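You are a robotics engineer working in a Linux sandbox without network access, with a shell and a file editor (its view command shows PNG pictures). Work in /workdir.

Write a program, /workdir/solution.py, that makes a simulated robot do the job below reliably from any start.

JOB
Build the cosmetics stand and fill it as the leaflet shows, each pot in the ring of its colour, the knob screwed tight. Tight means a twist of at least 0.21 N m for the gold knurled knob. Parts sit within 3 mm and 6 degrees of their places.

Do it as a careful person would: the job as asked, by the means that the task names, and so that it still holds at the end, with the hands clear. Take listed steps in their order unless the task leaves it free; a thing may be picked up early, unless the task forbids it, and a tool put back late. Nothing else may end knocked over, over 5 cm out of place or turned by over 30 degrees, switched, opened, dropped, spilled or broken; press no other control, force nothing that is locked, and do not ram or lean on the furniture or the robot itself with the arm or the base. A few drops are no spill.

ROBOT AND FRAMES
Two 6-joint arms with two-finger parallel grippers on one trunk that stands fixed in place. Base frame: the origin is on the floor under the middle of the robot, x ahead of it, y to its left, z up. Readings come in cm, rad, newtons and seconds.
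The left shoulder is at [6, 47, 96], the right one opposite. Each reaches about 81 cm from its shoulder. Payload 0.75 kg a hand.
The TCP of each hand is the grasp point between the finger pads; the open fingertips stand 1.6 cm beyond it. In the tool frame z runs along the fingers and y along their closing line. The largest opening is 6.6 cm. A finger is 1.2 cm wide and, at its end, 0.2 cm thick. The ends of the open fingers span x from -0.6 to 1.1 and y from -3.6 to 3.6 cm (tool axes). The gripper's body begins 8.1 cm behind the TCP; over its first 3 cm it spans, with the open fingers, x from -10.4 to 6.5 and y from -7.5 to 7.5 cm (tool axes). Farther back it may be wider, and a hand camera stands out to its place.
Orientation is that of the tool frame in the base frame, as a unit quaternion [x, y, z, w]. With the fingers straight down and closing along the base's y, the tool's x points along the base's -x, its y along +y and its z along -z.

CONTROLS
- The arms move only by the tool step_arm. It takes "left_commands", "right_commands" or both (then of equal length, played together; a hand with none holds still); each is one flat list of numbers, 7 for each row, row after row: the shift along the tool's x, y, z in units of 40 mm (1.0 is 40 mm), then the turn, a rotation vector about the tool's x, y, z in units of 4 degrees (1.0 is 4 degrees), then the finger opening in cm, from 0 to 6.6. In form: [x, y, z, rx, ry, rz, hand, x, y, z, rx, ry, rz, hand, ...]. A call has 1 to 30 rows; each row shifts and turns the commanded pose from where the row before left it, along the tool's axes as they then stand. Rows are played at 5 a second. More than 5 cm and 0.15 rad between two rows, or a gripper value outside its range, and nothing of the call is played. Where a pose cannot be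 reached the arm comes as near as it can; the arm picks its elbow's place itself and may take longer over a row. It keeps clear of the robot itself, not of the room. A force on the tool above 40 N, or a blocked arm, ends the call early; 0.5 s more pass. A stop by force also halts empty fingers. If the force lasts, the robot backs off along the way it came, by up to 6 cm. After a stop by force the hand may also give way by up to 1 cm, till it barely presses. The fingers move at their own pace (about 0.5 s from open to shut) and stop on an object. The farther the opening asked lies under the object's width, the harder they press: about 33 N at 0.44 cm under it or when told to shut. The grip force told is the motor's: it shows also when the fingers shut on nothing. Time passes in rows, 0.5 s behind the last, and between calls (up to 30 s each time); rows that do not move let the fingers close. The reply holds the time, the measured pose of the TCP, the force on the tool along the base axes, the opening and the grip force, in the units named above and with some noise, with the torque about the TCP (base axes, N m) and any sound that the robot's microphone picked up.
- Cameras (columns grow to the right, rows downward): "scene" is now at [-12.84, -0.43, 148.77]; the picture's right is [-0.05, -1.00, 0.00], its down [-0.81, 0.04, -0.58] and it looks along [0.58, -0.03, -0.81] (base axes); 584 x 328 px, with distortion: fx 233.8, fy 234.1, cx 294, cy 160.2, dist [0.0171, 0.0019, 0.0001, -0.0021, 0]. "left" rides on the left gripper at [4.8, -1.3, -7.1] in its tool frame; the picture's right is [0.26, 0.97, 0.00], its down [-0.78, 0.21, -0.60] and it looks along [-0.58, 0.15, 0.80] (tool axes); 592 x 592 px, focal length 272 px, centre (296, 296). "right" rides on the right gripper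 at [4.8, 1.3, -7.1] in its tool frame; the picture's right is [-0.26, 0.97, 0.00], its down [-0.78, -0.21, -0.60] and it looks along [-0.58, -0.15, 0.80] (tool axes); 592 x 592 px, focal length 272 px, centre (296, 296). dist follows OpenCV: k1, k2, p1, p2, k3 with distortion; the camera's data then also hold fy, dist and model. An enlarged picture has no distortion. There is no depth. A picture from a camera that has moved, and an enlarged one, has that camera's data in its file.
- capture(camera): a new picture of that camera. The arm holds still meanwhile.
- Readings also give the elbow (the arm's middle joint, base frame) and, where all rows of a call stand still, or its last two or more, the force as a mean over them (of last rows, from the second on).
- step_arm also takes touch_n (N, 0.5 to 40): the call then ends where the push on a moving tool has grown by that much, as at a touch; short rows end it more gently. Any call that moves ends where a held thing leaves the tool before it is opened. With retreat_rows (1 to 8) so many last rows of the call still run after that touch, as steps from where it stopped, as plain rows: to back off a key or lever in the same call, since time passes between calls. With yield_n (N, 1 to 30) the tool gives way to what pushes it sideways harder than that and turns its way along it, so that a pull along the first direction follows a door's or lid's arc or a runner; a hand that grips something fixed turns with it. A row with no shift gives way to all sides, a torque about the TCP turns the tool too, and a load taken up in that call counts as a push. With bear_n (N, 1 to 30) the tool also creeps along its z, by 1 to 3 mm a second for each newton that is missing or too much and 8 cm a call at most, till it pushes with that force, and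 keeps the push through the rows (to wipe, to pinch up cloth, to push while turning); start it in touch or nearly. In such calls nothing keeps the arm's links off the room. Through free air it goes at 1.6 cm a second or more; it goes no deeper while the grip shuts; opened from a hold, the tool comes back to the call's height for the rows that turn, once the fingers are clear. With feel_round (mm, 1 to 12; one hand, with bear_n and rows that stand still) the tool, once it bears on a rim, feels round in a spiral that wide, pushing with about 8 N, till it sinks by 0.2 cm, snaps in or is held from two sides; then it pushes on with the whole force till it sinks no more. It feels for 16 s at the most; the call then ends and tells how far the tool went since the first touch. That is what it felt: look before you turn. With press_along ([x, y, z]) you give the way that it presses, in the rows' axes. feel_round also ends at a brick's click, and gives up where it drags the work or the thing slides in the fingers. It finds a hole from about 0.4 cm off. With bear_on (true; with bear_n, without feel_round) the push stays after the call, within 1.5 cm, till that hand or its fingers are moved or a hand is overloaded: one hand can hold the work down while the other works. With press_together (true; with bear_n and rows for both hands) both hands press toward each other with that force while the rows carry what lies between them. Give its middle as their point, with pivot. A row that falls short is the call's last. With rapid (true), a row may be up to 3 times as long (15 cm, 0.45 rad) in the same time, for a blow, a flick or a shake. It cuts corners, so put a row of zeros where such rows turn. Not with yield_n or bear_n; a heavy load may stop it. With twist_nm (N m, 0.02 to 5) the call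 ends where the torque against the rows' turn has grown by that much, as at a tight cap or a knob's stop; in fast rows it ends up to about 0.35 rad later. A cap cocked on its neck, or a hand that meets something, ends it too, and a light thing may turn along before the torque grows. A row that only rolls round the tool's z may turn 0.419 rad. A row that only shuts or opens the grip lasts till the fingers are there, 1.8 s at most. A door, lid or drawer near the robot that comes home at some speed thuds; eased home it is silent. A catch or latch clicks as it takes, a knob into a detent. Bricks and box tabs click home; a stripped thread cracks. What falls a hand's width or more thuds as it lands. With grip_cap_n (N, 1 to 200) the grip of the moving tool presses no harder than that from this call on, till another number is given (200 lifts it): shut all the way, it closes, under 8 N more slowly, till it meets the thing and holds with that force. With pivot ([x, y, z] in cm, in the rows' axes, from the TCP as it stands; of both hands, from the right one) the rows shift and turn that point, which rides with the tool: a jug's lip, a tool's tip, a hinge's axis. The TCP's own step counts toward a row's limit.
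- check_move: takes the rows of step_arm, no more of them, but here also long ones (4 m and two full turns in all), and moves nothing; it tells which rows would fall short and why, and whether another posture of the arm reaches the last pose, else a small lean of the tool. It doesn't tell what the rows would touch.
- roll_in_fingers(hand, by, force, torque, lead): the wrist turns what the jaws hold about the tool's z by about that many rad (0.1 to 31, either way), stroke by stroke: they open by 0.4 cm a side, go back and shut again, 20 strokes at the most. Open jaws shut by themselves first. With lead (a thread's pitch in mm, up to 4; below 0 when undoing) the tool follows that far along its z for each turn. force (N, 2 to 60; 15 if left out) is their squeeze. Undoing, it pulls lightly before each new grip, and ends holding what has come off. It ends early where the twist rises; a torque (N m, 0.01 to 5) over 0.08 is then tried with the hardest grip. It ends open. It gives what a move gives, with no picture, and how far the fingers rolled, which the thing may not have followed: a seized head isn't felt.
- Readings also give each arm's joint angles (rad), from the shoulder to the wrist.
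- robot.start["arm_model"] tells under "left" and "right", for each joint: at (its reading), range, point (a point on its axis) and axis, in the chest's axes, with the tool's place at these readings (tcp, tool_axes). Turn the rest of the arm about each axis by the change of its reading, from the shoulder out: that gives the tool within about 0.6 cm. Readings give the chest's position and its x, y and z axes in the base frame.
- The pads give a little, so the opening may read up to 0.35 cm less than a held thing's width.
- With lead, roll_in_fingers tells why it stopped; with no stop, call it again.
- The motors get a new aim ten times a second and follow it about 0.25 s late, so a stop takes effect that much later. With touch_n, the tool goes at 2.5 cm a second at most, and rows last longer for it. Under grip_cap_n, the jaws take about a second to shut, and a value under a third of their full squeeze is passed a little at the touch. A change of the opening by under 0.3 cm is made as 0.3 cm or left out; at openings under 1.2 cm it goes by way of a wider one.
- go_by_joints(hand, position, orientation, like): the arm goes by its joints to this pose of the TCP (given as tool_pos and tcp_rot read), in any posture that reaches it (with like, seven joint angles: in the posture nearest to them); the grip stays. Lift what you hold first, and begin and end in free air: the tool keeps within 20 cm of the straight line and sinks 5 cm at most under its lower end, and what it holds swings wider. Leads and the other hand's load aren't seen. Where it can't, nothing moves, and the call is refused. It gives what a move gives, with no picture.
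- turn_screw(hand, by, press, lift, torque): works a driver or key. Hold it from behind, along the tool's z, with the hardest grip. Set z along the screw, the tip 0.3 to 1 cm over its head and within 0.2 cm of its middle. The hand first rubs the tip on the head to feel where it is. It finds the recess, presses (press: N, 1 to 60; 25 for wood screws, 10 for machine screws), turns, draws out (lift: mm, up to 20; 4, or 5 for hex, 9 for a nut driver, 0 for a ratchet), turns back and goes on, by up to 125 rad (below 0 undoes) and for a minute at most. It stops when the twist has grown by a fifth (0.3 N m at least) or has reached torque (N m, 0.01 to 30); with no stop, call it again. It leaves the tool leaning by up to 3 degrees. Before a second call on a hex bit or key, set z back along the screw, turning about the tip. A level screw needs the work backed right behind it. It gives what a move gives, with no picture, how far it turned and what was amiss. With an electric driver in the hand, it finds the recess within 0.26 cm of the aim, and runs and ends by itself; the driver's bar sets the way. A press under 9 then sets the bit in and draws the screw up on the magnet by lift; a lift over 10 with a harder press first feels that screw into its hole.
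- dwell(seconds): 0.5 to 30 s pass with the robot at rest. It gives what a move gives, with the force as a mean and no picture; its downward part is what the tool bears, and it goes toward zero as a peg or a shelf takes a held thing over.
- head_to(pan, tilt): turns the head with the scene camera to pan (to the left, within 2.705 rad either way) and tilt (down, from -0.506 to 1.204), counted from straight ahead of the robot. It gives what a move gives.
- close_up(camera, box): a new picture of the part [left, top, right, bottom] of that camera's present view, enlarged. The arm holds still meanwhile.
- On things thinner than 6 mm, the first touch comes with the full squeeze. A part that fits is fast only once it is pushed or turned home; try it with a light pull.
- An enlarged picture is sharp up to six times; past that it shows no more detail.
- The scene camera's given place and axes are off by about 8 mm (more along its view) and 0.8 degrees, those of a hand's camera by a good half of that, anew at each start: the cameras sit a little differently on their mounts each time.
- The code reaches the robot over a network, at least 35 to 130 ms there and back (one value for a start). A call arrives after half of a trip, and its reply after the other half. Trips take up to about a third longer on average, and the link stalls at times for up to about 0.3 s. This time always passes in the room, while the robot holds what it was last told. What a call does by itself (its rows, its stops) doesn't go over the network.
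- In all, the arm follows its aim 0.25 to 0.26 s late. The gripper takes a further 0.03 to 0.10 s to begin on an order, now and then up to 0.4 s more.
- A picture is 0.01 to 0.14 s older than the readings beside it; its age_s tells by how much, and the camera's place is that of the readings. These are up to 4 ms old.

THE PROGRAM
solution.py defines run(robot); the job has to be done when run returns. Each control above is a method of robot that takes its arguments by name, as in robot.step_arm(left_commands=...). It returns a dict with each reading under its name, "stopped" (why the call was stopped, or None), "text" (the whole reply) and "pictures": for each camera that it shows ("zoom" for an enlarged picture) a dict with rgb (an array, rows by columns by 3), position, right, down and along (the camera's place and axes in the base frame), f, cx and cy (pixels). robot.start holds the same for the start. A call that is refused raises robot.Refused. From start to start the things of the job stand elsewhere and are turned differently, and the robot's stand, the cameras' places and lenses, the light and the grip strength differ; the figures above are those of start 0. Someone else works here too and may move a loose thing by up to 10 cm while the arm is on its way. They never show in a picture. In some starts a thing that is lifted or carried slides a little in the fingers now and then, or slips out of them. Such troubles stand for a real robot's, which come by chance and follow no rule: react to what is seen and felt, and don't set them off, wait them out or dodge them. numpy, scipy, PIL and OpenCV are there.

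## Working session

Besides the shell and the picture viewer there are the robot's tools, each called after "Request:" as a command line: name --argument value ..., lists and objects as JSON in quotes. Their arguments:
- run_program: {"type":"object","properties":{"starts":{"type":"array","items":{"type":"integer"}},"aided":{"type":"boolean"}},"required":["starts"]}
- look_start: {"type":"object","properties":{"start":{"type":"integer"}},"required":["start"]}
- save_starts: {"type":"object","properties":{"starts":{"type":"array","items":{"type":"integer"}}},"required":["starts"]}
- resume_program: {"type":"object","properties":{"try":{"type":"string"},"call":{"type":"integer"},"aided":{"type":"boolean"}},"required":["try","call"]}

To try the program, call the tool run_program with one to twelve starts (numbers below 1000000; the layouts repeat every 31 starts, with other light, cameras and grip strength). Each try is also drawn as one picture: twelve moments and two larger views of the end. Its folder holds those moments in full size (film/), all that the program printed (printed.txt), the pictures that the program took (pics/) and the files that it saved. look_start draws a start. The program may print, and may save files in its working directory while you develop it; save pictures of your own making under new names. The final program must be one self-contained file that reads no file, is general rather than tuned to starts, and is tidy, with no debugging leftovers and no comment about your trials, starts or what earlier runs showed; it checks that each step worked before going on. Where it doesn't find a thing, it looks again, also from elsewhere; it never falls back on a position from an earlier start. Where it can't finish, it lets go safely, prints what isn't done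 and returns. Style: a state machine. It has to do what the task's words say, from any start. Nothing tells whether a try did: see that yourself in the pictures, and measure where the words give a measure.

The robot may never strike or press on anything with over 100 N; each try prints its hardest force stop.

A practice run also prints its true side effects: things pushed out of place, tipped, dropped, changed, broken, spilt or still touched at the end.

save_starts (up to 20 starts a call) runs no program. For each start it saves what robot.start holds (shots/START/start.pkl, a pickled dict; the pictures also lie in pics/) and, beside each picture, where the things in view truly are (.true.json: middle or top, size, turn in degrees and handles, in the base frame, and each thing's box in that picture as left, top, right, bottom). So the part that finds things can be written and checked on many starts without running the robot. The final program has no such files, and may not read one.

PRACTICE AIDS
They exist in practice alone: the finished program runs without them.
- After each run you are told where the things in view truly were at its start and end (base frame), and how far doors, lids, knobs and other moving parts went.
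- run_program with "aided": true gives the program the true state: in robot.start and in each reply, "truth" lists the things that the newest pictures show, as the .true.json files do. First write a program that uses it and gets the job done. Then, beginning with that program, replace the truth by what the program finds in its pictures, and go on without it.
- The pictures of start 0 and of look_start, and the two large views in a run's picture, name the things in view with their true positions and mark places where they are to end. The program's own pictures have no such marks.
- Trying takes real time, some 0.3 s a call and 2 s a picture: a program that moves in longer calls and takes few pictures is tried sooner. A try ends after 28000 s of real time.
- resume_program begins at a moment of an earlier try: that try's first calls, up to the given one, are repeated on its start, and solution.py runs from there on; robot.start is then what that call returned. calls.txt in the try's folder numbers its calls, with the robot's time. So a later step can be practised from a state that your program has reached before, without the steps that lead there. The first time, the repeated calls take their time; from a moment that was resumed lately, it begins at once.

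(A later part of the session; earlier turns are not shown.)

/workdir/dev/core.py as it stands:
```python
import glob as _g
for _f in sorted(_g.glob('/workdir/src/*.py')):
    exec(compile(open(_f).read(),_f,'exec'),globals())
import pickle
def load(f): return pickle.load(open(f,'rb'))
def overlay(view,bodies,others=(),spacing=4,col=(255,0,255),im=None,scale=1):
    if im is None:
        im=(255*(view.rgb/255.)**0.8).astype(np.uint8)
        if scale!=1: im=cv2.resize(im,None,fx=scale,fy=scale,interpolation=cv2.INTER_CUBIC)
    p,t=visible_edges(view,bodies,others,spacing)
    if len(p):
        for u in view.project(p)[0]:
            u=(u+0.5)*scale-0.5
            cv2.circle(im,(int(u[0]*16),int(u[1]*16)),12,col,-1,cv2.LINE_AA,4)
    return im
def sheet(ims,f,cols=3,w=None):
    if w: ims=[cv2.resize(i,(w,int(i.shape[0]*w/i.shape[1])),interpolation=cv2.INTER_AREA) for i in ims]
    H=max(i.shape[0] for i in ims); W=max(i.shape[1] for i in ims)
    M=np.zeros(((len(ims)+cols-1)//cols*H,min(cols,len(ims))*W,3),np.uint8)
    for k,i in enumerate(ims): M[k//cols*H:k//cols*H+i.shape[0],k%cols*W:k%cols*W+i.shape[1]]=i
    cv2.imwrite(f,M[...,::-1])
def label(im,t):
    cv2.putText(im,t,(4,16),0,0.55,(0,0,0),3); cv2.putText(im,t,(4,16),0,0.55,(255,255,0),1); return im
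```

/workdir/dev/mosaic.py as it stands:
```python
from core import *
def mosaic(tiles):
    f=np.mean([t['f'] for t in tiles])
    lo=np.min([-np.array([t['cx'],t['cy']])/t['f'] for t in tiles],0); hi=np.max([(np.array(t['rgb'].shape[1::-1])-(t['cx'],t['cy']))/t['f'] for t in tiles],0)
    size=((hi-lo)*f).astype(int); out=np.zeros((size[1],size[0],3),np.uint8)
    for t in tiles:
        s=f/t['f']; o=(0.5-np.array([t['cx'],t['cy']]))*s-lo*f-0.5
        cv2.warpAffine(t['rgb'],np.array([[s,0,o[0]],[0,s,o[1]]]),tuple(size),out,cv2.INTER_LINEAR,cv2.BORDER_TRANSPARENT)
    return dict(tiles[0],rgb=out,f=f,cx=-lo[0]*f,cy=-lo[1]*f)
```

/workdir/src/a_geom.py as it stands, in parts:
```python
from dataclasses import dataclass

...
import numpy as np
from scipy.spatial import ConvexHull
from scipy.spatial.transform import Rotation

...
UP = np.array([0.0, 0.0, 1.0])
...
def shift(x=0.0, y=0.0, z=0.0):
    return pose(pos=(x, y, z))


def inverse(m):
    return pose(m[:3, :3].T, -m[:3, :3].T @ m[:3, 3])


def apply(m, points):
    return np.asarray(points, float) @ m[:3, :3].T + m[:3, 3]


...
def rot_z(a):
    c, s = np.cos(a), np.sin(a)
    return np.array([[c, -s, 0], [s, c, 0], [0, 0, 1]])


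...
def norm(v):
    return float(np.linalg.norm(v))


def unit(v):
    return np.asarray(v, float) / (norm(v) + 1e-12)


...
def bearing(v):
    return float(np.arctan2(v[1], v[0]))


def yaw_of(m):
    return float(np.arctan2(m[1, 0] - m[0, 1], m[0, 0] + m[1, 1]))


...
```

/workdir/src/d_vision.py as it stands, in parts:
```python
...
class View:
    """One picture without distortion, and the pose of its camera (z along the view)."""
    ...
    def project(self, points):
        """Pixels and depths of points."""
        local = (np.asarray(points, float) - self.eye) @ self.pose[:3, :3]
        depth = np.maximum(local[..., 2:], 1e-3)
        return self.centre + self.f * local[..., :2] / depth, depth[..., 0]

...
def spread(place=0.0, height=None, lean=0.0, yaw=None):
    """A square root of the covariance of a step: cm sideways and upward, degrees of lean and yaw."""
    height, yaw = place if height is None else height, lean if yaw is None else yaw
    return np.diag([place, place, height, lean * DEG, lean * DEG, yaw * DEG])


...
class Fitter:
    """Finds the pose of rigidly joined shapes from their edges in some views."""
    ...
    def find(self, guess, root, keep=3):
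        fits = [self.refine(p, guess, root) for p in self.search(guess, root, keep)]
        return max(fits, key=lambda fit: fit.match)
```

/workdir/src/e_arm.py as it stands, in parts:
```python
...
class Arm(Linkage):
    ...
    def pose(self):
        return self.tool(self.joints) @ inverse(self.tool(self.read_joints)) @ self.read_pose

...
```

```bash
cd /workdir; cat dev/measure.py; cat dev/cal1.py; cat dev/cal2.py; cat solution.py; ls runs runs/006_start3 | head -120 | tr '\n' ' '
```

```text
import sys,glob,time; sys.path.insert(0,'/workdir/dev')
from core import *
from scipy.optimize import least_squares
D='/workdir/runs/006_start3/'
def foot(p):
    s=Shape()
    s.tube(0,p['R'],0,p['plate'],outline=False); s.tube(p['Ri'],p['R'],0,p['rim'])
    s.circle(p['R'],p['rim']); s.circle(p['Ri'],p['rim']); s.circle(p['Ri'],p['plate']); s.circle(p['R'],0)
    for k in range(4):
        at=p['rr']*np.array([np.cos((k+.5)*np.pi/2),np.sin((k+.5)*np.pi/2)])
        s.tube(p['ri'],p['ro'],p['plate'],p['rh']-p['rc'],at); s.tube(p['ri']+p['rc'],p['ro'],p['plate'],p['rh'],at,outline=False)
        s.circle(p['ro'],p['rh'],at); s.circle(p['ro'],p['plate'],at); s.circle(p['ri'],p['plate'],at); s.circle(p['ri']+p['rc'],p['rh'],at); s.circle(p['ri'],p['rh']-p['rc'],at)
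        for g in (1,-1): s.box((p['l0'],g*p['lg'],p['plate']),(p['l1'],g*p['lw'],p['lh']),k)
    s.box((-p['sq'],-p['sq'],p['plate']),(p['sq'],p['sq'],p['sh']),edges='top side bottom')
    s.tube(0,p['pr'],p['sh'],p['ph']); s.circle(p['pr'],p['ph']); s.tube(0,p['tr'],p['ph'],p['H']-0.1); s.circle(p['tt'],p['H'])
    return s.done()
def column(p):
    s=Shape(); h=p['h']
    s.box((-h,-h,0),(h,h,p['H']),edges='top side bottom'); s.square(p['b']+p['c'],p['H']); s.square(p['b'],p['H']-0.001)
    for k in range(4):
        for g in (1,-1): s.box((h,g*p['g'],0),(p['o'],g*p['w'],p['H']),k,edges='top side bottom')
    return s.done()
def tray(p):
    s=Shape()
    s.tube(0,p['R'],0,p['plate'],outline=False); s.tube(p['Ri'],p['R'],0,p['rim'])
    s.circle(p['R'],p['rim']); s.circle(p['Ri'],p['rim']); s.circle(p['Ri'],p['plate']); s.circle(p['R'],0)
    for k in range(4):
        at=p['rr']*np.array([np.cos((k+.5)*np.pi/2),np.sin((k+.5)*np.pi/2)])
        s.tube(p['ri'],p['ro'],p['plate'],p['rh']-p['rc'],at); s.tube(p['ri']+p['rc'],p['ro'],p['plate'],p['rh'],at,outline=False)
        s.circle(p['ro'],p['rh'],at); s.circle(p['ro'],p['plate'],at); s.circle(p['ri'],p['plate'],at); s.circle(p['ri']+p['rc'],p['rh'],at); s.circle(p['ri'],p['rh']-p['rc'],at)
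    h=p['h']; s.box((-h,-h,p['plate']),(h,h,p['H']),edges='top side bottom'); s.square(p['b']+p['c'],p['H']); s.square(p['b'],p['H']-0.001)
    return s.done()
def dish(p):
    s=Shape()
    s.tube(p['b'],p['R'],0,p['plate'],outline=False); s.tube(p['Ri'],p['R'],0,p['rim'])
    s.circle(p['R'],p['rim']); s.circle(p['Ri'],p['rim']); s.circle(p['Ri'],p['plate']); s.circle(p['R'],0)
    s.tube(p['b']+p['c'],p['h'],0,p['H']); s.circle(p['h'],p['H']); s.circle(p['h'],p['plate']); s.circle(p['b']+p['c'],p['H']); s.circle(p['b'],p['H']-p['c'])
    return s.done()
def ringpart(p):
    s=Shape(); s.tube(p['b']+p['c'],p['R'],0,p['H']); s.circle(p['R'],0); s.circle(p['R'],p['H']); s.circle(p['b']+p['c'],p['H']); s.circle(p['b'],p['H']-p['c'])
    return s.done()
def knob(p):
    s=Shape(); s.tube(0,p['n'],0,p['z0']); s.circle(p['n'],0); s.tube(0,p['R'],p['z0'],p['z1']); s.circle(p['R'],p['z0']); s.circle(p['R'],p['z1']); s.tube(0,p['t'],p['z1'],p['H'],outline=False); s.circle(p['t'],p['H'])
    return s.done()
def pot(p):
    s=Shape(); s.tube(0,p['r'],0,p['lid']); s.circle(p['r'],p['z0']); s.circle(p['r'],p['l0']); s.circle(p['r'],p['l1']); s.circle(p['R'],p['lid']); s.tube(0,p['R'],p['lid'],p['H']-p['c']); s.circle(p['R'],p['H']-p['c']); s.circle(p['t'],p['H']); s.tube(0,p['t'],p['lid'],p['H'],outline=False)
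    return s.done()
def lip(p):
    s=Shape(); s.tube(0,p['r'],0,p['m']); s.circle(p['r'],0); s.circle(p['r'],p['m']); s.tube(0,p['R'],p['m'],p['H']-p['c']); s.circle(p['t'],p['H'])
    return s.done()
def at(x,y,z,yaw=0): return pose(rot_z(yaw*DEG),(x,y,z))
JOBS={
'foot':(foot,dict(R=9.53,Ri=9.23,plate=.8,rim=1.8,rr=5.6,ri=2.1,ro=2.4,rh=1.3,rc=.1,l0=8.3,l1=9.1,lg=.26,lw=.5,lh=1.8,sq=.45,sh=10.2,pr=.45,ph=18.6,tr=.38,tt=.3,H=20.6),['H'],[(n,at(38,5.8,75,-90)) for n in ('post1','post2','ring')],(0,0,1)),
'column':(column,dict(h=1.3,H=7,b=.5,c=.12,g=.26,w=.52,o=2.0),['H'],[(n,at(23.8,4.8,75,49)) for n in ('col90','col35')],(0,0,6)),
'tray':(tray,dict(R=7.2,Ri=6.95,plate=.4,rim=1.1,rr=4.7,ri=1.08,ro=1.35,rh=2.2,rc=.1,h=1.2,b=.5,c=.12,H=2.6),['R'],[(n,at(48.8,41.3,75,-67)) for n in ('tray90','tray35')],(0,0,1)),
'spacer':(ringpart,dict(R=1.08,H=6.6,b=.5,c=.1),['H'],[(n,at(40.2,19.6,75)) for n in ('spac90','spac35')],(0,0,6)),
'washer':(ringpart,dict(R=1.2,H=.5,b=.44,c=.07),['R'],[(n,at(33.5,21.3,75.8)) for n in ('wash90','wash35','wash36')],(0,0,0)),
'dish':(dish,dict(R=5.0,Ri=4.75,plate=.4,rim=1.1,h=1.2,b=.45,c=.08,H=1.6),['R'],[(n,at(29,44.5,75)) for n in ('dish90',)],(0,0,1)),
'knob':(knob,dict(n=1.0,z0=.8,R=1.45,z1=2.2,t=1.1,H=2.6),['R'],[(n,at(22.5,13.3,75)) for n in ('knob90','knob35')],(0,0,2)),
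'pot':(pot,dict(r=2.0,z0=.05,l0=.9,l1=2.3,lid=2.9,R=2.0,c=.12,t=1.88,H=4.2),['H'],[('pot35',at(47.8,-28.8,75)),('pot90',at(39.6,-37.2,74))],(0,0,3)),
'lip':(lip,dict(r=1.0,m=2.8,R=.98,c=.1,t=.9,H=7.2),['H'],[('lip35',at(34.1,-20.6,75))],(0,0,3)),
}
def run(name,show=True,over={}):
    build,p,fixed,obs,mid=JOBS[name]; p=dict(p,**over); p0=dict(p)
    groups=[]
    for n,g in obs:
        files=sorted(glob.glob(D+n+'.pkl')+glob.glob(D+n+'_[0-9].pkl'))
        views=[View(load(f)) for f in files]; full=View(load(D+n+'_f.pkl'))
        s=build(p); t=time.time()
        fit=Fitter([full,views[0]],[(s,np.eye(4))],middle=mid).find(g,spread(.8,.6,3),5)
        print(n,'match %.2f'%fit.match,step_between(g,fit.pose,apply(g,mid)).round(3),'%.2fs'%(time.time()-t))
        groups.append([views,fit.pose,g])
    keys=[k for k in p if k not in fixed]
    for width in (12,8,6,4,3,2,1.5,1,1):
        s=build(p); data=[]
        for gi,(views,P,g) in enumerate(groups):
            for v in views:
                rows=s.edges(apply(inverse(P),v.eye)); pts=apply(P,rows[:,:3]); tg=rows[:,3:]@P[:3,:3].T
                px,dep=v.project(pts); ok=v.shows(px,4)&~s.hides(rows[:,:3].copy(),apply(inverse(P),v.eye))
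                idx=np.nonzero(ok)[0]
                if not len(idx): continue
                px,nr,mo=image_motion(v,pts[idx],tg[idx],P[:3,3]); o,w=v.crossings(px,nr,int(2*width+1))
                pull=w/(1+(o/width)**2)**2; b=pull.argmax(1); i=np.arange(len(b))
                data.append((gi,v,idx,px,nr,o[i,b],np.sqrt(pull[i,b]),(mo*nr[...,None]).sum(1),len(rows)))
        J=[];r=[]
        pert={k:build(dict(p,**{k:p[k]+1e-4})) for k in keys}
        for gi,v,idx,px,nr,o,w,mo,n in data:
            P=groups[gi][1]; A=np.zeros((len(idx),len(keys)+6*len(groups)))
            for j,k in enumerate(keys):
                rows=pert[k].edges(apply(inverse(P),v.eye))
                if len(rows)==n: A[:,j]=((v.project(apply(P,rows[idx,:3]))[0]-px)*nr).sum(1)/1e-4
            A[:,len(keys)+6*gi:len(keys)+6*gi+6]=mo
            J.append(A*w[:,None]/width/3); r.append(o*w/width/3)
        N=J[0].shape[1]; pr=np.r_[np.full(len(keys),1/.15),np.tile([1,1,1,20,20,20],len(groups))]
        r0=np.r_[[p0[k]-p[k] for k in keys],np.concatenate([-step_between(g,P,P[:3,3]) for _,P,g in groups])]
        J=np.vstack(J+[np.diag(pr)]); r=np.concatenate(r+[pr*r0])
        x=np.linalg.lstsq(J,r,rcond=None)[0]; sd=np.sqrt(np.diag(np.linalg.inv(J.T@J)))
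        for j,k in enumerate(keys): p[k]+=x[j]
        for gi,G in enumerate(groups): G[1]=nudged(G[1],x[len(keys)+6*gi:][:6],G[1][:3,3])
    print(name,', '.join('%s=%.3f(%d)'%(k,p[k],sd[j]*1000) for j,k in enumerate(keys)))
    for _,P,g in groups: print('   pose err',step_between(g,P,apply(g,mid)).round(3))
    s=build(p)
    return [overlay(v,[(s,P)]) for views,P,g in groups for v in views]
if __name__=='__main__':
    ims=[]
    for n in sys.argv[1:]: ims+=run(n)
    sheet(ims,'/workdir/v/a.png',4,440)
import sys,glob,time; sys.path.insert(0,'/workdir/dev')
from core import *
import measure
p=dict(R=9.5,Ri=9.19,plate=.99,rim=2.08,rr=5.7,ri=2.064,ro=2.4,rh=1.59,rc=.1,l0=8.33,l1=9.1,lg=.272,lw=.524,lh=1.99,sq=.478,sh=10.19,pr=.426,ph=18.59,tr=.395,tt=.3,H=20.6)
s=measure.foot(p); G=pose(rot_z(-90*DEG),(48,5.8,75)); out={}; ims=[]
for f in sorted(glob.glob('runs/008_start4/[lr]??_f.pkl')):
    d=load(f); views=[View(d)]; t=time.time()
    F=Fitter(views,[(s,np.eye(4))],middle=(0,0,1))
    fit=F.find(G,spread(1.3,1.0,3),5)
    z=f.replace('_f.','_z.'); 
    views.append(View(load(z))); fit=Fitter(views,[(s,np.eye(4))],middle=(0,0,1)).refine(fit.pose,fit.pose,spread(1,1,3))
    e=step_between(G,fit.pose,apply(G,(0,0,1)))
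    print(f[-9:-6],'m %.2f n %d'%(fit.match,fit.count),e[:3].round(2),(e[3:]/DEG).round(1),d['q'].round(2),'%.1fs'%(time.time()-t))
    out[f[-9:-6]]=dict(pose=fit.pose,match=fit.match,cam=views[0].pose,q=d['q'],tool=d['tool'])
    if len(ims)<12: ims.append(label(overlay(views[1],[(s,fit.pose)]),f[-9:-6]))
pickle.dump(out,open('dev/cal1.pk','wb')); sheet(ims,'v/a.png',4,420)
import sys; sys.path.insert(0,'/workdir/dev')
from core import *
import lib0
from scipy.optimize import least_squares
D=pickle.load(open('dev/cal1.pk','rb')); G=pose(rot_z(-90*DEG),(48,5.8,75))
def frames(side,q):
    q=np.asarray(q)*lib0.SG[side]; S=lib0.SH[side]
    R1=rot_z(q[0]); e=S+R1@rot_y(q[1]+lib0.UPA)[:,2]*lib0.UP
    R3=R1@rot_y(q[1]+q[2]); w=e+R3[:,2]*30; R4=R3@rot_z(q[3]); R5=R4@rot_y(q[4]); R=R5@rot_z(q[5])
    return [(S,UP),(S,R1[:,1]),(e,R1[:,1]),(w,R3[:,2]),(w,R4[:,1]),(w,R[:,2])],pose(R,w+R[:,2]*19.97),e,w
def grav(side,q):
    ax,T,e,w=frames(side,q); S=lib0.SH[side]
    ms=[(1,.8,S*.35+e*.65),(2,.8,(e+w)/2),(5,.9,apply(T,(-.5,0,-12)))]
    return np.array([sum(m*np.cross(c-ax[j][0],-UP)@ax[j][1] for k,m,c in ms if k>=j)*.098 for j in range(6)])*lib0.SG[side]
for side in ('left','right'):
    K=[k for k in D if k[0]==side[0]]; sg=1 if side=='left' else -1
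    Ms=[inverse(D[k]['tool'])@D[k]['cam'] for k in K]
    M=pose(Rotation.from_matrix([m[:3,:3] for m in Ms]).mean().as_matrix(),np.mean([m[:3,3] for m in Ms],0))
    print(side,M[:3].round(4).tolist())
    qs=[min(lib0.ik(side,D[k]['cam']@inverse(M)),key=lambda q:np.abs(q-D[k]['q']).sum()) for k in K]
    gs=[grav(side,q) for q in qs]
    def res(x,mode):
        out=[]
        for k,q,g in zip(K,qs,gs):
            dq=x[:6].copy()
            if 'flex' in mode: dq+=x[12:18]*g
            if 'sign' in mode: dq+=x[18:24]*np.tanh(g*10)
            if 'gain' in mode: dq+=x[24:30]*q
            C=frames(side,q+dq)[1]@pose(rot_of(x[9:12]),x[6:9])@M
            F=C@inverse(D[k]['cam'])@D[k]['pose']
            e=step_between(G,F,apply(G,(0,0,1))); out.append(np.r_[e[:3],e[3:]*25])
        return np.array(out)
    for mode in ('','flex','sign','flex sign','flex gain'):
        r=least_squares(lambda x:np.r_[res(x,mode).ravel(),x*np.r_[[1]*6,[.05]*3,[5]*3,[1]*18]],np.zeros(30)); x=r.x
        e=res(x,mode); print(' %-10s'%mode,'rms mm',(e[:,:3].std(0)*10).round(2),'deg',(e[:,3:].std(0)/25/DEG).round(2),'off',(x[:6]/DEG).round(2),'cam',x[6:9].round(2),(x[9:12]/DEG).round(2))
        for nm,a in (('flex',12),('sign',18),('gain',24)):
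            if nm in mode: print('      ',nm,(x[a:a+6]/DEG).round(2))
    print(np.min(gs,0).round(2),np.max(gs,0).round(2))
import sys; sys.path.insert(0,'/workdir/dev')
from core import *
from lib0 import toolR
def run(robot):
    rd=dict(robot.start); L=Arm(robot,'left',rd); R=Arm(robot,'right',rd)
    for A in (L,R):
        up=max(0,105-A.pose[2,3])
        if up>0: A.play([shift(z=up*k/3)@A.aim for k in (1,2,3)])
        A.swing(A.postures(pose(toolR(0,0),[30,47*A.hand,106]))[0][0])
    robot.head_to(pan=0,tilt=0.9)
    f=robot.capture(camera='scene')['pictures']['scene']; v=View(f)
    u=v.project([(x,y,z) for x in (19,80) for y in (-56,60) for z in (74,82)])[0]
    lo,hi=np.maximum(u.min(0),0),np.minimum(u.max(0),(584,328)); print(lo,hi)
    pics=[]
    for j in range(2):
        for i in range(3):
            a=lo+(hi-lo)*(i/3,j/2)-3; b=lo+(hi-lo)*((i+1)/3,(j+1)/2)+3
            pics.append(robot.close_up(camera='scene',box=[float(x) for x in (*np.maximum(a,0),*np.minimum(b,(584,328)))])['pictures']['zoom'])
    pickle.dump(dict(full=f,tiles=pics,left=robot.capture(camera='left')['pictures']['left']),open('survey.pk','wb'))
runs: 002_start0 003_start0 004_start0 005_start3 006_start3 007_start4 008_start4 009_start4 010_start4 011_start4 012_start10 012_start13 012_start15 012_start17 012_start19 012_start2 012_start8 012_start9  runs/006_start3: calls.txt col35.pkl col35.png col35_f.pkl col35_f.png col90.pkl col90.png col90_f.pkl col90_f.png dish35.pkl dish35.png dish35_0.pkl dish35_0.png dish35_f.pkl dish35_f.png dish90.pkl dish90.png dish90_0.pkl dish90_0.png dish90_f.pkl dish90_f.png div35.pkl div35.png div35_0.pkl div35_0.png div35_f.pkl div35_f.png div36.pkl div36.png div36_0.pkl div36_0.png div36_f.pkl div36_f.png div90.pkl div90.png div90_0.pkl div90_0.png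 div90_f.pkl div90_f.png film film.png knob35.pkl knob35.png knob35_f.pkl knob35_f.png knob90.pkl knob90.png knob90_f.pkl knob90_f.png lip35.pkl lip35.png lip35_f.pkl lip35_f.png pics post1.pkl post1.png post1_0.pkl post1_0.png post1_1.pkl post1_1.png post1_2.pkl post1_2.png post1_3.pkl post1_3.png post1_4.pkl post1_4.png post1_f.pkl post1_f.png post2.pkl post2.png post2_0.pkl post2_0.png post2_1.pkl post2_1.png post2_2.pkl post2_2.png post2_3.pkl post2_3.png post2_f.pkl post2_f.png pot35.pkl pot35.png pot35_f.pkl pot35_f.png pot90.pkl pot90.png pot90_f.pkl pot90_f.png printed.txt ring.pkl ring.png ring_0.pkl ring_0.png ring_1.pkl ring_1.png ring_2.pkl ring_2.png ring_3.pkl ring_3.png 
```

View /workdir/start0/pics/000_scene.png

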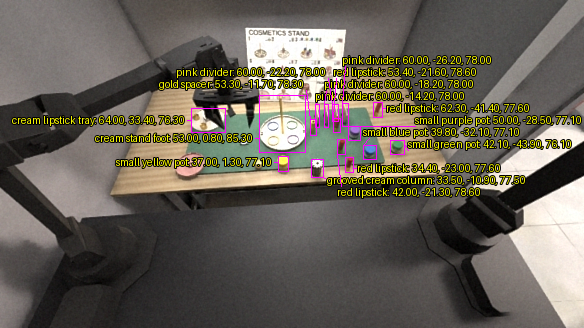

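```bash
cd /workdir; cat dev/layouts.py; cat > dev/t1.py <<'E'
import sys; sys.path.insert(0,'/workdir/dev')
from mosaic import *
ims=[]
for s in (8,15):
    d=load(f'runs/012_start{s}/survey.pk'); m=mosaic(d['tiles']); print(m['rgb'].shape,m['f'],m['position'])
    ims.append(m['rgb'])
sheet(ims,'v/a.png',1)
E
python3 dev/t1.py; python3 - <<'E'
import json
d=json.load(open('/workdir/shots/8/pics/000_scene.true.json'))
for t in (d if isinstance(d,list) else d.get('things',d)): print(t)
E
```

```text
import json,numpy as np,glob
SH={'L':np.array([6,47]),'R':np.array([6,-47])}
for s in range(20):
    th={}
    al=[]
    for t in json.load(open(f'shots/{s}/pics/000_scene.true.json'))['things']: al.append(t)
    f=[t for t in al if 'foot' in t['name']]
    out='%2d'%s
    def d(t): 
        c=np.array(t['centre'][:2]); return '(%2.0f,%3.0f|%2.0f/%2.0f%s)'%(*c,np.linalg.norm(c-SH['L']),np.linalg.norm(c-SH['R']),'' if t['tilt']<3 else ' t%d'%t['tilt'])
    for key in ('foot','column','spacer','yellow','tray','dish','knob'):
        ts=[t for t in al if key in t['name']]
        out+=' '+key[:3]+(d(ts[0]) if ts else '-')
    out+=' far:'+' '.join(t['name'].split()[-1][:3]+d(t) for t in al if ('lipstick'==t['name'].split()[-1] or 'pot' in t['name']) and (t['tilt']>3 or np.linalg.norm(np.array(t['centre'][:2])-SH['R'])>60) and 'yellow' not in t['name'])
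    dv=[np.linalg.norm(np.array(t['centre'][:2])-SH['R']) for t in al if 'divider' in t['name']]
    out+=' div %d'%max(dv)
    print(out)
(625, 1700, 3) 1055.6333333333334 [-1.2500e+01  1.0000e-02  1.4918e+02]
(626, 1702, 3) 1056.7833333333335 [-1.2490e+01  1.0000e-02  1.4919e+02]
{'name': 'cream stand foot', 'centre': [58.0, 5.8, 85.3], 'size': [19.1, 19.1, 20.6], 'yaw': -90.0, 'tilt': 0, 'foot_top_z': [75.0, 95.6], 'box': [241, 155, 288, 213]}
{'name': 'grooved cream column', 'centre': [38.9, -2.0, 77.5], 'size': [4.0, 4.0, 7.0], 'yaw': 91.0, 'tilt': 0, 'foot_top_z': [74.0, 81.0], 'box': [281, 218, 293, 240]}
{'name': 'small green pot', 'centre': [50.2, -15.3, 77.1], 'size': [4.0, 4.0, 4.2], 'yaw': -76.0, 'tilt': 0, 'foot_top_z': [75.0, 79.2], 'box': [314, 195, 324, 209]}
{'name': 'pink divider', 'centre': [65.0, -9.2, 78.0], 'size': [7.6, 0.4, 6.0], 'yaw': 0.0, 'tilt': 0, 'foot_top_z': [75.0, 81.0], 'box': [298, 164, 301, 186]}
{'name': 'red lipstick', 'centre': [54.1, -34.8, 77.6], 'size': [2.0, 2.0, 7.2], 'yaw': 169.0, 'tilt': 0, 'foot_top_z': [74.0, 81.2], 'box': [361, 186, 369, 198]}
{'name': 'small blue pot', 'centre': [57.0, -17.0, 77.1], 'size': [4.0, 4.0, 4.2], 'yaw': 81.0, 'tilt': 0, 'foot_top_z': [75.0, 79.2], 'box': [315, 182, 326, 195]}
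{'name': 'pink divider', 'centre': [65.0, -13.2, 78.0], 'size': [7.6, 0.4, 6.0], 'yaw': 0.0, 'tilt': 0, 'foot_top_z': [75.0, 81.0], 'box': [307, 163, 310, 186]}
{'name': 'red lipstick', 'centre': [58.9, -29.6, 78.6], 'size': [2.0, 2.0, 7.2], 'yaw': 92.0, 'tilt': 0, 'foot_top_z': [75.0, 82.2], 'box': [346, 173, 351, 188]}
{'name': 'small yellow pot', 'centre': [38.7, -8.9, 76.1], 'size': [4.0, 4.0, 4.2], 'yaw': -16.0, 'tilt': 0, 'foot_top_z': [74.0, 78.2], 'box': [301, 222, 313, 238]}
{'name': 'pink divider', 'centre': [65.0, -17.2, 78.0], 'size': [7.6, 0.4, 6.0], 'yaw': 0.0, 'tilt': 0, 'foot_top_z': [75.0, 81.0], 'box': [315, 163, 320, 182]}
{'name': 'red lipstick', 'centre': [39.3, -15.2, 77.6], 'size': [2.0, 2.0, 7.2], 'yaw': -119.0, 'tilt': 0, 'foot_top_z': [74.0, 81.2], 'box': [321, 216, 328, 233]}
{'name': 'small purple pot', 'centre': [45.5, -35.2, 76.6], 'size': [4.0, 4.0, 4.2], 'yaw': -25.0, 'tilt': 18, 'foot_top_z': [73.7, 79.4], 'box': [365, 200, 380, 215]}
{'name': 'pink divider', 'centre': [65.0, -21.2, 78.0], 'size': [7.6, 0.4, 6.0], 'yaw': 0.0, 'tilt': 0, 'foot_top_z': [75.0, 81.0], 'box': [324, 169, 329, 184]}
{'name': 'red lipstick', 'centre': [66.4, -40.4, 77.6], 'size': [2.0, 2.0, 7.2], 'yaw': 131.0, 'tilt': 0, 'foot_top_z': [74.0, 81.2]}
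{'name': 'cream lipstick tray', 'centre': [72.5, 37.7, 76.2], 'size': [14.4, 14.4, 2.6], 'yaw': -102.0, 'tilt': 8, 'foot_top_z': [73.8, 78.7], 'box': [175, 166, 203, 187]}
{'name': 'gold spacer', 'centre': [39.5, 23.7, 77.3], 'size': [2.2, 2.1, 6.6], 'yaw': 171.0, 'tilt': 0, 'foot_top_z': [74.0, 80.6], 'box': [207, 226, 218, 243]}
```

View /workdir/v/a.png

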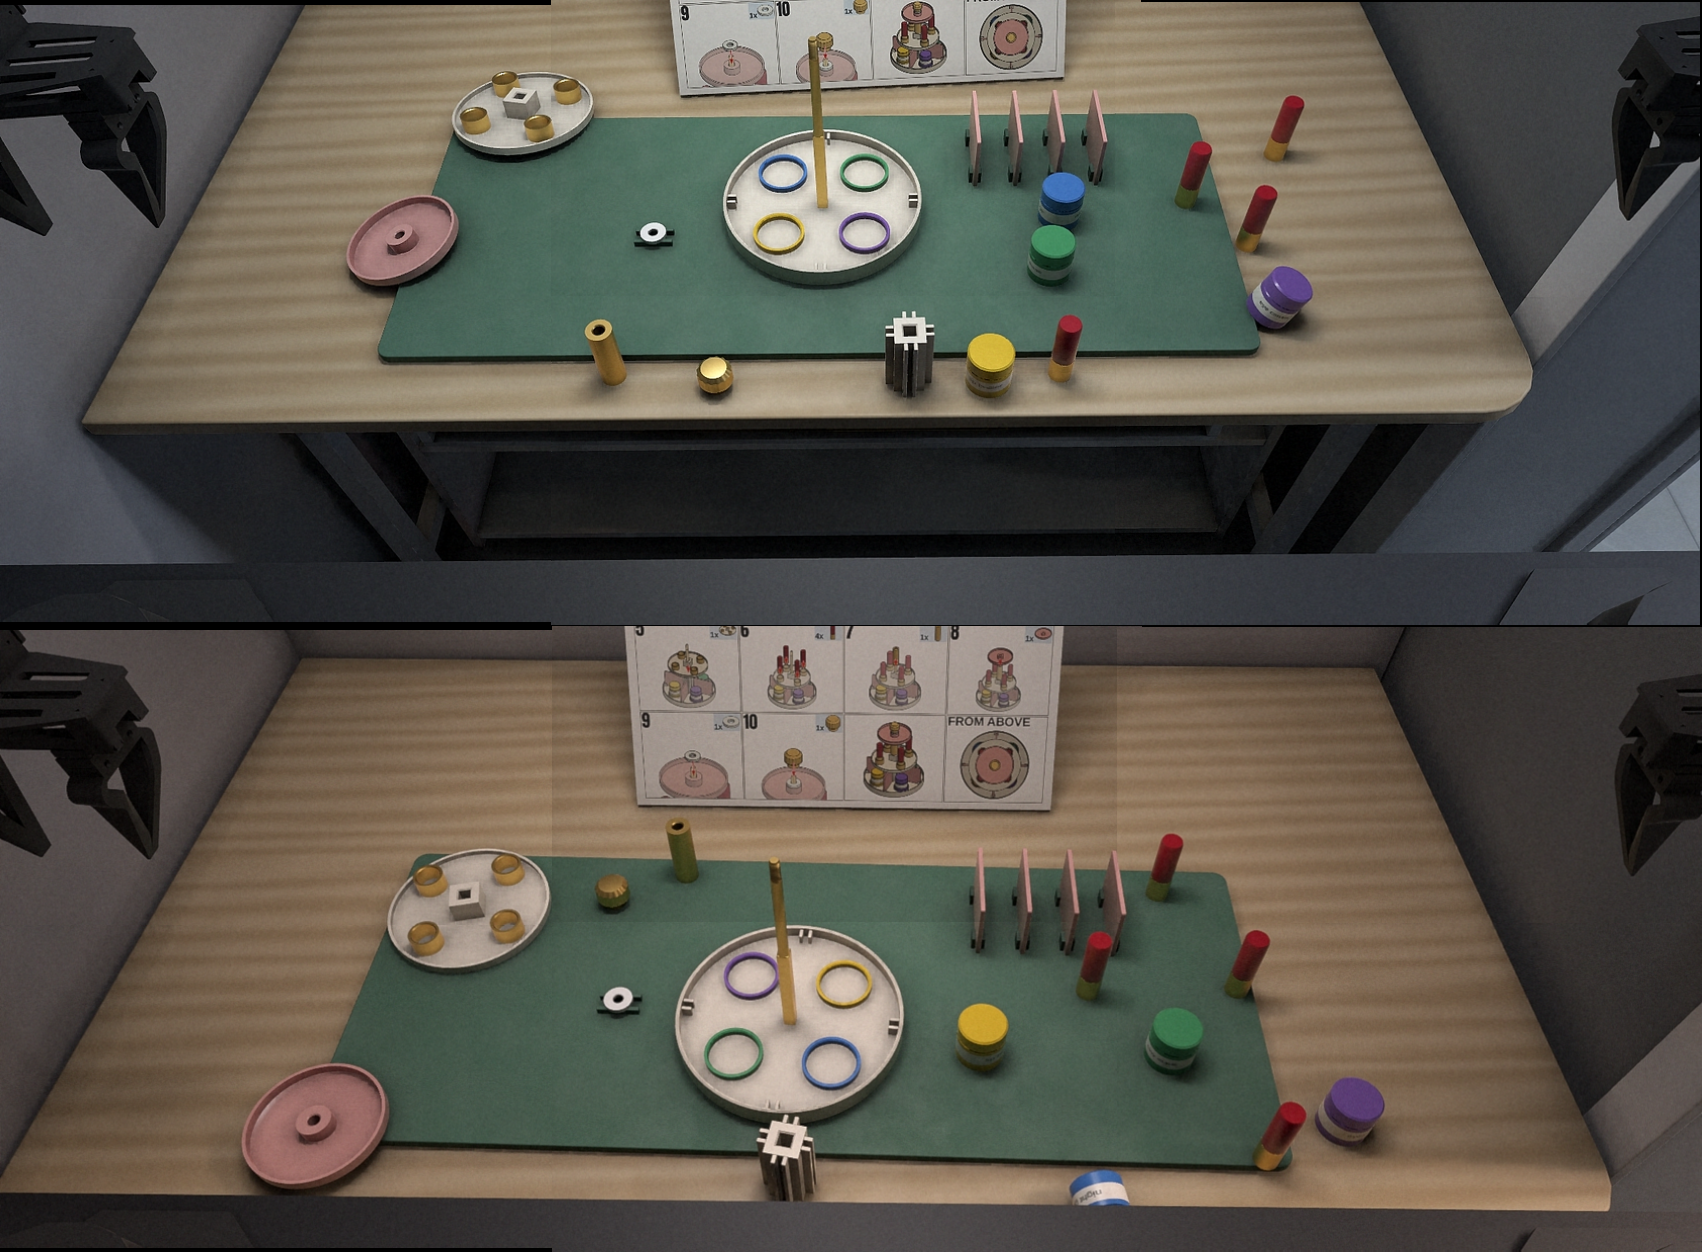

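```bash
cd /workdir
python3 - <<'E'
import re
s=open('/workdir/src/a_geom.py').read()
s=s.replace("from scipy.spatial import ConvexHull\n","")
open('/workdir/src/a_geom.py','w').write(s)
E
cat > src/b_shape.py <<'E'


# ------------------------------------------------------------------ shapes

class Shape:
    """A rigid thing: solids (tubes, boxes, balls) that take up room, and edges that show in pictures."""

    PITCH = 0.06
    SKIN = 0.02

    def __init__(self, balls=()):
        self.tubes, self.boxes, self.balls = np.zeros((0, 6)), np.zeros((0, 2, 3)), np.reshape(balls, (-1, 4))
        self.marks, self.walls = np.zeros((0, 6)), []

    def line(self, a, b):
        a, b = np.array(a, float), np.array(b, float)
        n = int(norm(b - a) / self.PITCH + 1.37)
        t = (np.arange(n)[:, None] + 0.5) / n
        self.marks = np.r_[self.marks, np.c_[a + (b - a) * t, np.tile(unit(b - a), (n, 1))]]

    def loop(self, corners):
        for a, b in zip(corners, np.roll(corners, 1, axis=0)):
            self.line(a, b)

    def square(self, half, z):
        self.loop([(half, half, z), (-half, half, z), (-half, -half, z), (half, -half, z)])

    def circle(self, r, z, at=(0, 0)):
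        n = int(2 * np.pi * r / self.PITCH + 1.37)
        a = np.arange(n) * 2 * np.pi / n
        c, s = np.cos(a), np.sin(a)
        self.marks = np.r_[self.marks, np.c_[at[0] + r * c, at[1] + r * s, np.full(n, z), -s, c, np.zeros(n)]]

    def tube(self, inner, outer, low, high, at=(0, 0), outline=True):
        self.tubes = np.r_[self.tubes, [(*at, inner, outer, low, high)]]
        if outline:
            self.walls.append((*at, outer, low, high))

    def box(self, a, b, quarter=0, edges="top side bottom"):
        ends = np.array([a, b]) @ rot_z(quarter * np.pi / 2).T
        lo, hi = ends.min(0), ends.max(0)
        self.boxes = np.r_[self.boxes, [(lo, hi)]]
        ring = np.array([(lo[0], lo[1], 0), (hi[0], lo[1], 0), (hi[0], hi[1], 0), (lo[0], hi[1], 0)])
        bottom, top = ring + lo[2] * UP, ring + hi[2] * UP
        if "top" in edges:
            self.loop(top)
        if "bottom" in edges:
            self.loop(bottom)
        if "side" in edges:
            for p, q in zip(bottom, top):
                self.line(p, q)

    @cached_property
    def bounds(self):
        """The lowest and the highest corner of a box round all solids."""
        x, y, _, r, low, high = self.tubes.T
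        ends = np.r_[np.c_[x - r, y - r, low], np.c_[x + r, y + r, high], self.boxes.reshape(-1, 3),
                     self.balls[:, :3] - self.balls[:, 3:], self.balls[:, :3] + self.balls[:, 3:]]
        return np.array([ends.min(0), ends.max(0)])

    def distance(self, points, within=np.inf):
        """Each point's distance from the solids; beyond `within` it may be told too small."""
        out = box_distance(points, self.bounds[None])[:, 0]
        near = out < within
        if near.any():
            p = points[near]
            x, y, inner, outer, low, high = self.tubes.T
            r = np.hypot(p[:, :1] - x, p[:, 1:2] - y)
            side = np.maximum(np.where(inner > 0, inner - r, -np.inf), r - outer)
            end = np.maximum(low - p[:, 2:], p[:, 2:] - high)
            tubes = np.hypot(side.clip(0), end.clip(0)) + np.maximum(side, end).clip(max=0)
            balls = np.linalg.norm(p[:, None] - self.balls[:, :3], axis=2) - self.balls[:, 3]
            out[near] = np.c_[tubes, box_distance(p, self.boxes), balls].min(1)
        return out

    def edges(self, eye):
        """Points and tangents of all edges, with the outlines of round walls as seen from eye."""
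        out = [self.marks]
        for x, y, r, low, high in self.walls:
            n = int((high - low) / self.PITCH + 1.37)
            z = low + (high - low) * (np.arange(n) + 0.5) / n
            to_eye = eye[:2] - (x, y)
            half = np.arccos(min(r / (norm(to_eye) + 1e-9), 1.0))
            for a in bearing(to_eye) + np.array([half, -half]):
                rows = np.tile([x + r * np.cos(a), y + r * np.sin(a), 0, 0, 0, 1.0], (n, 1))
                rows[:, 2] = z
                out.append(rows)
        return np.concatenate(out)

    def hides(self, points, eye, skin=SKIN):
        """Which points this shape hides from eye; a skin below 0 makes its solids larger."""
        ray = eye - points
        ray[np.abs(ray) < 1e-9] = 1e-9
        hidden = crosses(points, ray, self.bounds[None], min(skin, 0))
        if not hidden.any():
            return hidden
        p, ray = points[hidden], ray[hidden]
        x, y, inner, outer, low, high = self.tubes.T
        ta, tb = (low + skin - p[:, 2:]) / ray[:, 2:], (high - skin - p[:, 2:]) / ray[:, 2:]
        px, py, a = p[:, :1] - x, p[:, 1:2] - y, ray[:, :1] ** 2 + ray[:, 1:2] ** 2
        mid = -(px * ray[:, :1] + py * ray[:, 1:2]) / a
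        miss = px ** 2 + py ** 2 - mid ** 2 * a
        wide = np.sqrt(np.maximum((outer - skin) ** 2 - miss, 0) / a)
        bore = np.sqrt(np.maximum(np.where(inner > 0, inner + skin, 0) ** 2 - miss, 0) / a)
        enter = np.maximum(np.minimum(ta, tb), mid - wide).clip(0)
        leave = np.minimum(np.maximum(ta, tb), mid + wide).clip(max=1)
        by_tubes = ((enter < leave) & ((enter < mid - bore) | (leave > mid + bore))).any(1)
        to_balls = self.balls[:, :3] - p[:, None]
        along = ((to_balls * ray[:, None]).sum(2) / (ray ** 2).sum(1, keepdims=True)).clip(0, 1)
        by_balls = (np.linalg.norm(to_balls - along[..., None] * ray[:, None], axis=2) < self.balls[:, 3] - skin).any(1)
        hidden[hidden] = by_tubes | by_balls | crosses(p, ray, self.boxes, skin)
        return hidden


def box_distance(points, boxes):
    out = np.maximum(boxes[:, 0] - points[:, None], points[:, None] - boxes[:, 1])
    return np.linalg.norm(out.clip(0), axis=2) + out.max(2, initial=-np.inf).clip(max=0)


def crosses(points, rays, boxes, skin):
    """Which of the stretches from points along rays pass through any of the boxes."""
    ta = (boxes[:, 0] + skin - points[:, None]) / rays[:, None]
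    tb = (boxes[:, 1] - skin - points[:, None]) / rays[:, None]
    return (np.minimum(ta, tb).max(2, initial=0) < np.maximum(ta, tb).min(2, initial=1)).any(1)
E
sed -i 's/^from dataclasses import dataclass/from dataclasses import dataclass, field\nfrom functools import cached_property/' src/a_geom.py
cat > dev/t1.py <<'E'
import sys; sys.path.insert(0,'/workdir/dev')
from core import *
D='runs/006_start3/'
ims=[label(load(D+n+'.pkl')['rgb'].copy(),n) for n in ('div35','div36','div90','div35_0','wash35','wash90','knob35','col35')]
sheet(ims,'v/a.png',4,480)
E
python3 dev/t1.py
```

```text
(no output)
```

View /workdir/v/a.png

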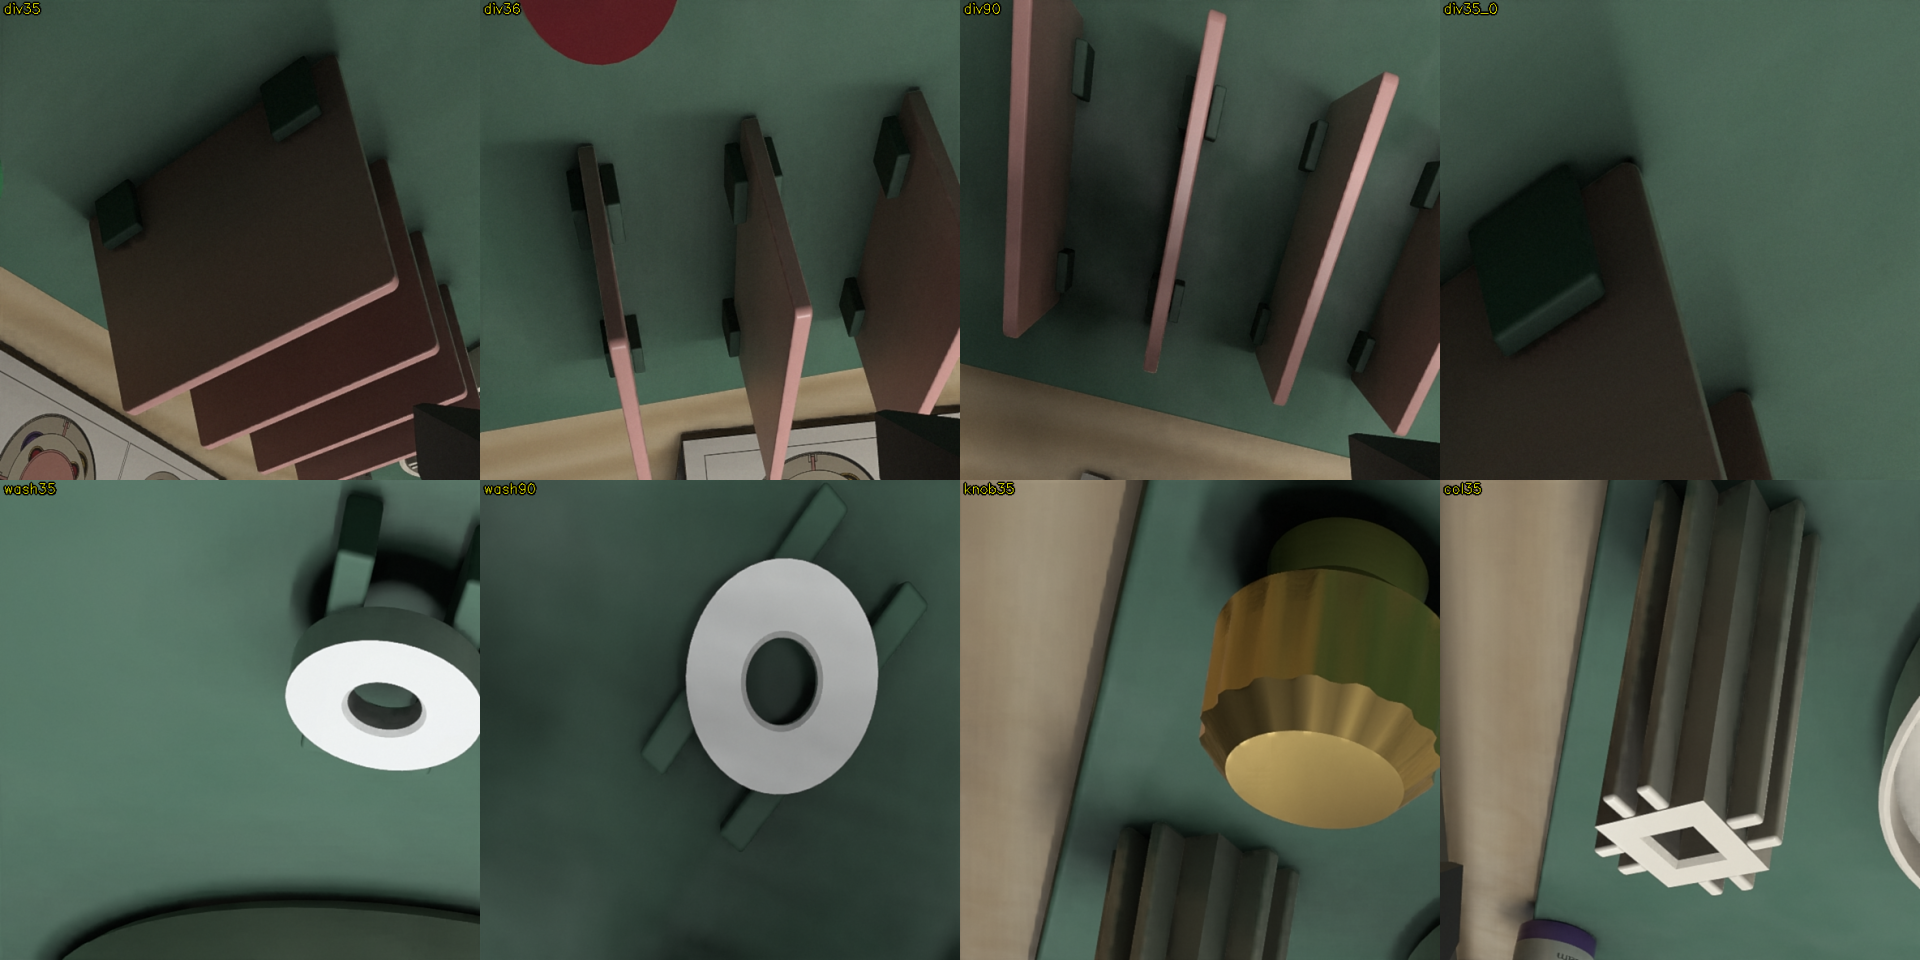

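```bash
cd /workdir; cat > src/c_parts.py <<'E'


# ------------------------------------------------------------------ the parts
# A part's frame stands at the middle of its base, with z up its axis.

TABLE, MAT = 74.0, 75.0
MAT_HALF = np.array([15.25, 38.75])
RINGS = ("green", "blue", "yellow", "purple")
RING_CIRCLE, SOCKET_CIRCLE = 5.7, 4.9
PLATE, SQUARE_TOP, POST_TOP = 0.99, 10.19, 20.6
DIVIDER_MIDDLE = 5.2


def diagonal(k, radius):
    return rot_z((k + 0.5) * np.pi / 2)[:2, 0] * radius


def add_pan(s, inner, outer, plate, rim, bore=0.0):
    s.tube(bore, outer, 0, plate, outline=False)
    s.tube(inner, outer, 0, rim)
    for r, z in ((outer, rim), (inner, rim), (inner, plate), (outer, 0)):
        s.circle(r, z)


def add_ring(s, inner, outer, low, high, at=(0, 0), chamfer=0.1):
    s.tube(inner, outer, low, high - chamfer, at)
    s.tube(inner + chamfer, outer, low, high, at, outline=False)
    for r, z in ((outer, high), (outer, low), (inner, low), (inner + chamfer, high), (inner, high - chamfer)):
        s.circle(r, z, at)


def add_square_hub(s, low, high):
    s.box((-1.3, -1.3, low), (1.3, 1.3, high))
    s.square(0.655, high)


def foot_shape():
    s = Shape()
    add_pan(s, 9.19, 9.5, PLATE, 2.08)
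    for k in range(4):
        add_ring(s, 2.064, 2.4, PLATE, 1.59, diagonal(k, RING_CIRCLE))
        for side in (1, -1):
            s.box((8.33, side * 0.272, PLATE), (9.1, side * 0.524, 1.99), k, "top side")
    s.box((-0.478, -0.478, PLATE), (0.478, 0.478, SQUARE_TOP))
    s.tube(0, 0.426, SQUARE_TOP, 18.59)
    s.tube(0, 0.395, 18.59, POST_TOP - 0.1)
    s.circle(0.426, 18.59)
    s.circle(0.3, POST_TOP)
    return s


def column_shape():
    s = Shape()
    add_square_hub(s, 0, 7.0)
    for k in range(4):
        for side in (1, -1):
            s.box((1.3, side * 0.244, 0), (1.99, side * 0.549, 7.0), k)
    return s


def pot_shape():
    s = Shape()
    s.tube(0, 2.0, 0, 4.08)
    s.tube(0, 1.85, 0, 4.2, outline=False)
    for r, z in ((2.0, 0.05), (2.0, 1.0), (2.0, 2.32), (2.0, 2.87), (1.85, 4.2)):
        s.circle(r, z)
    return s


def divider_shape():
    s = Shape()
    s.box((-3.8, -0.2, 0), (3.8, 0.2, 6.0))
    return s


def tray_shape():
    s = Shape()
    add_pan(s, 6.93, 7.2, 0.45, 0.95, 0.6)
    for k in range(4):
        add_ring(s, 1.06, 1.32, 0.45, 2.05, diagonal(k, SOCKET_CIRCLE))
    add_square_hub(s, 0.45, 2.6)
    return s


def lipstick_shape():
    s = Shape()
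    s.tube(0, 1.0, 0, 7.1)
    s.tube(0, 0.89, 0, 7.2, outline=False)
    for r, z in ((1.0, 0), (1.0, 2.6), (0.89, 7.2)):
        s.circle(r, z)
    return s


def ring_shape(inner, outer, height, chamfer):
    s = Shape()
    add_ring(s, inner, outer, 0, height, chamfer=chamfer)
    return s


def dish_shape():
    s = Shape()
    add_pan(s, 4.75, 5.0, 0.45, 1.2, 0.447)
    add_ring(s, 0.447, 1.226, 0.45, 1.5)
    return s


def knob_shape():
    s = Shape()
    s.tube(0, 0.98, 0, 0.94)
    s.tube(0, 1.45, 0.94, 2.17)
    s.tube(0, 1.08, 2.17, 2.55, outline=False)
    for r, z in ((0.98, 0), (1.45, 0.94), (1.45, 2.17), (1.08, 2.55)):
        s.circle(r, z)
    return s


def mat_shape():
    s = Shape()
    s.box((*-MAT_HALF, TABLE - MAT), (*MAT_HALF, 0), edges="top")
    return s
E
cat > dev/surv0.py <<'E'
import sys,json,time; sys.path.insert(0,'/workdir/dev')
from mosaic import *
def truth(s):
    out={}
    for f in glob.glob(f'/workdir/shots/{s}/pics/*.true.json'):
        for t in json.load(open(f))['things']: out[(t['name'],tuple(t['centre']))]=t
    return list(out.values())
import glob
S=(2,8,9,10,15,17,19)
def scene(s):
    """mosaic view corrected by the true foot"""
    v=View(mosaic(load(f'/workdir/runs/012_start{s}/survey.pk')['tiles']))
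    t=[t for t in truth(s) if 'foot' in t['name']][0]; G=pose(rot_z(t['yaw']*DEG),(*t['centre'][:2],75))
    fit=Fitter([v],[(foot_shape(),np.eye(4))],middle=(0,0,1)).find(G,spread(1.5,1.0,1.0,2),5)
    v.pose=G@inverse(fit.pose)@v.pose
    return v,G,fit
E
cat > dev/t1.py <<'E'
from surv0 import *
ims=[]
for s in S:
    t=time.time(); v,G,fit=scene(s)
    m=Fitter([v],[(mat_shape(),np.eye(4))]).find(shift(*G[:2,3],75),spread(3,.1,.1,3),5)
    print(s,'foot %.2f'%fit.match,G[:2,3],round(yaw_of(G)/DEG),'mat %.2f'%m.match,m.pose[:3,3].round(2),round(yaw_of(m.pose)/DEG,2),'%.1fs'%(time.time()-t))
    # rectified top view in the mat frame
    xs=np.arange(55,-30,-.1); ys=np.arange(70,-70,-.1); X,Y=np.meshgrid(xs,ys,indexing='ij')
    u=v.project(apply(m.pose,np.stack([X,Y,0*X],-1)))[0].astype(np.float32)
    r=cv2.remap(v.rgb,u[...,0],u[...,1],cv2.INTER_LINEAR)
    for x in range(-20,51,10): cv2.line(r,(0,(55-x)*10),(1400,(55-x)*10),(255,255,0),1)
    for y in range(-60,61,10): cv2.line(r,((70-y)*10,0),((70-y)*10,850),(255,255,0),1)
    ims.append(label(r[200:],str(s)))
sheet(ims[:6],'v/a.png',2,980)
E
python3 dev/t1.py
```

```text
2 foot 0.80 [51.2  2.1] 2 mat 0.55 [46.23  5.56 75.03] 0.17 0.6s
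8 foot 0.78 [58.   5.8] -90 mat 0.49 [56.19  5.63 75.05] 0.09 0.5s
9 foot 0.76 [44.  12.3] -90 mat 0.53 [42.23 12.08 75.04] 0.04 0.5s
10 foot 0.77 [58.   5.8] -90 mat 0.52 [56.21  6.02 75.01] 0.11 0.5s
15 foot 0.75 [37.6  7.8] 84 mat 0.50 [41.    6.42 75.02] -1.38 0.7s
17 foot 0.78 [53.2 -1.3] 79 mat 0.46 [51.21  0.63 75.06] -0.04 0.5s
19 foot 0.78 [48.  10.8] -90 mat 0.51 [46.25 10.57 75.03] 0.05 0.6s
```

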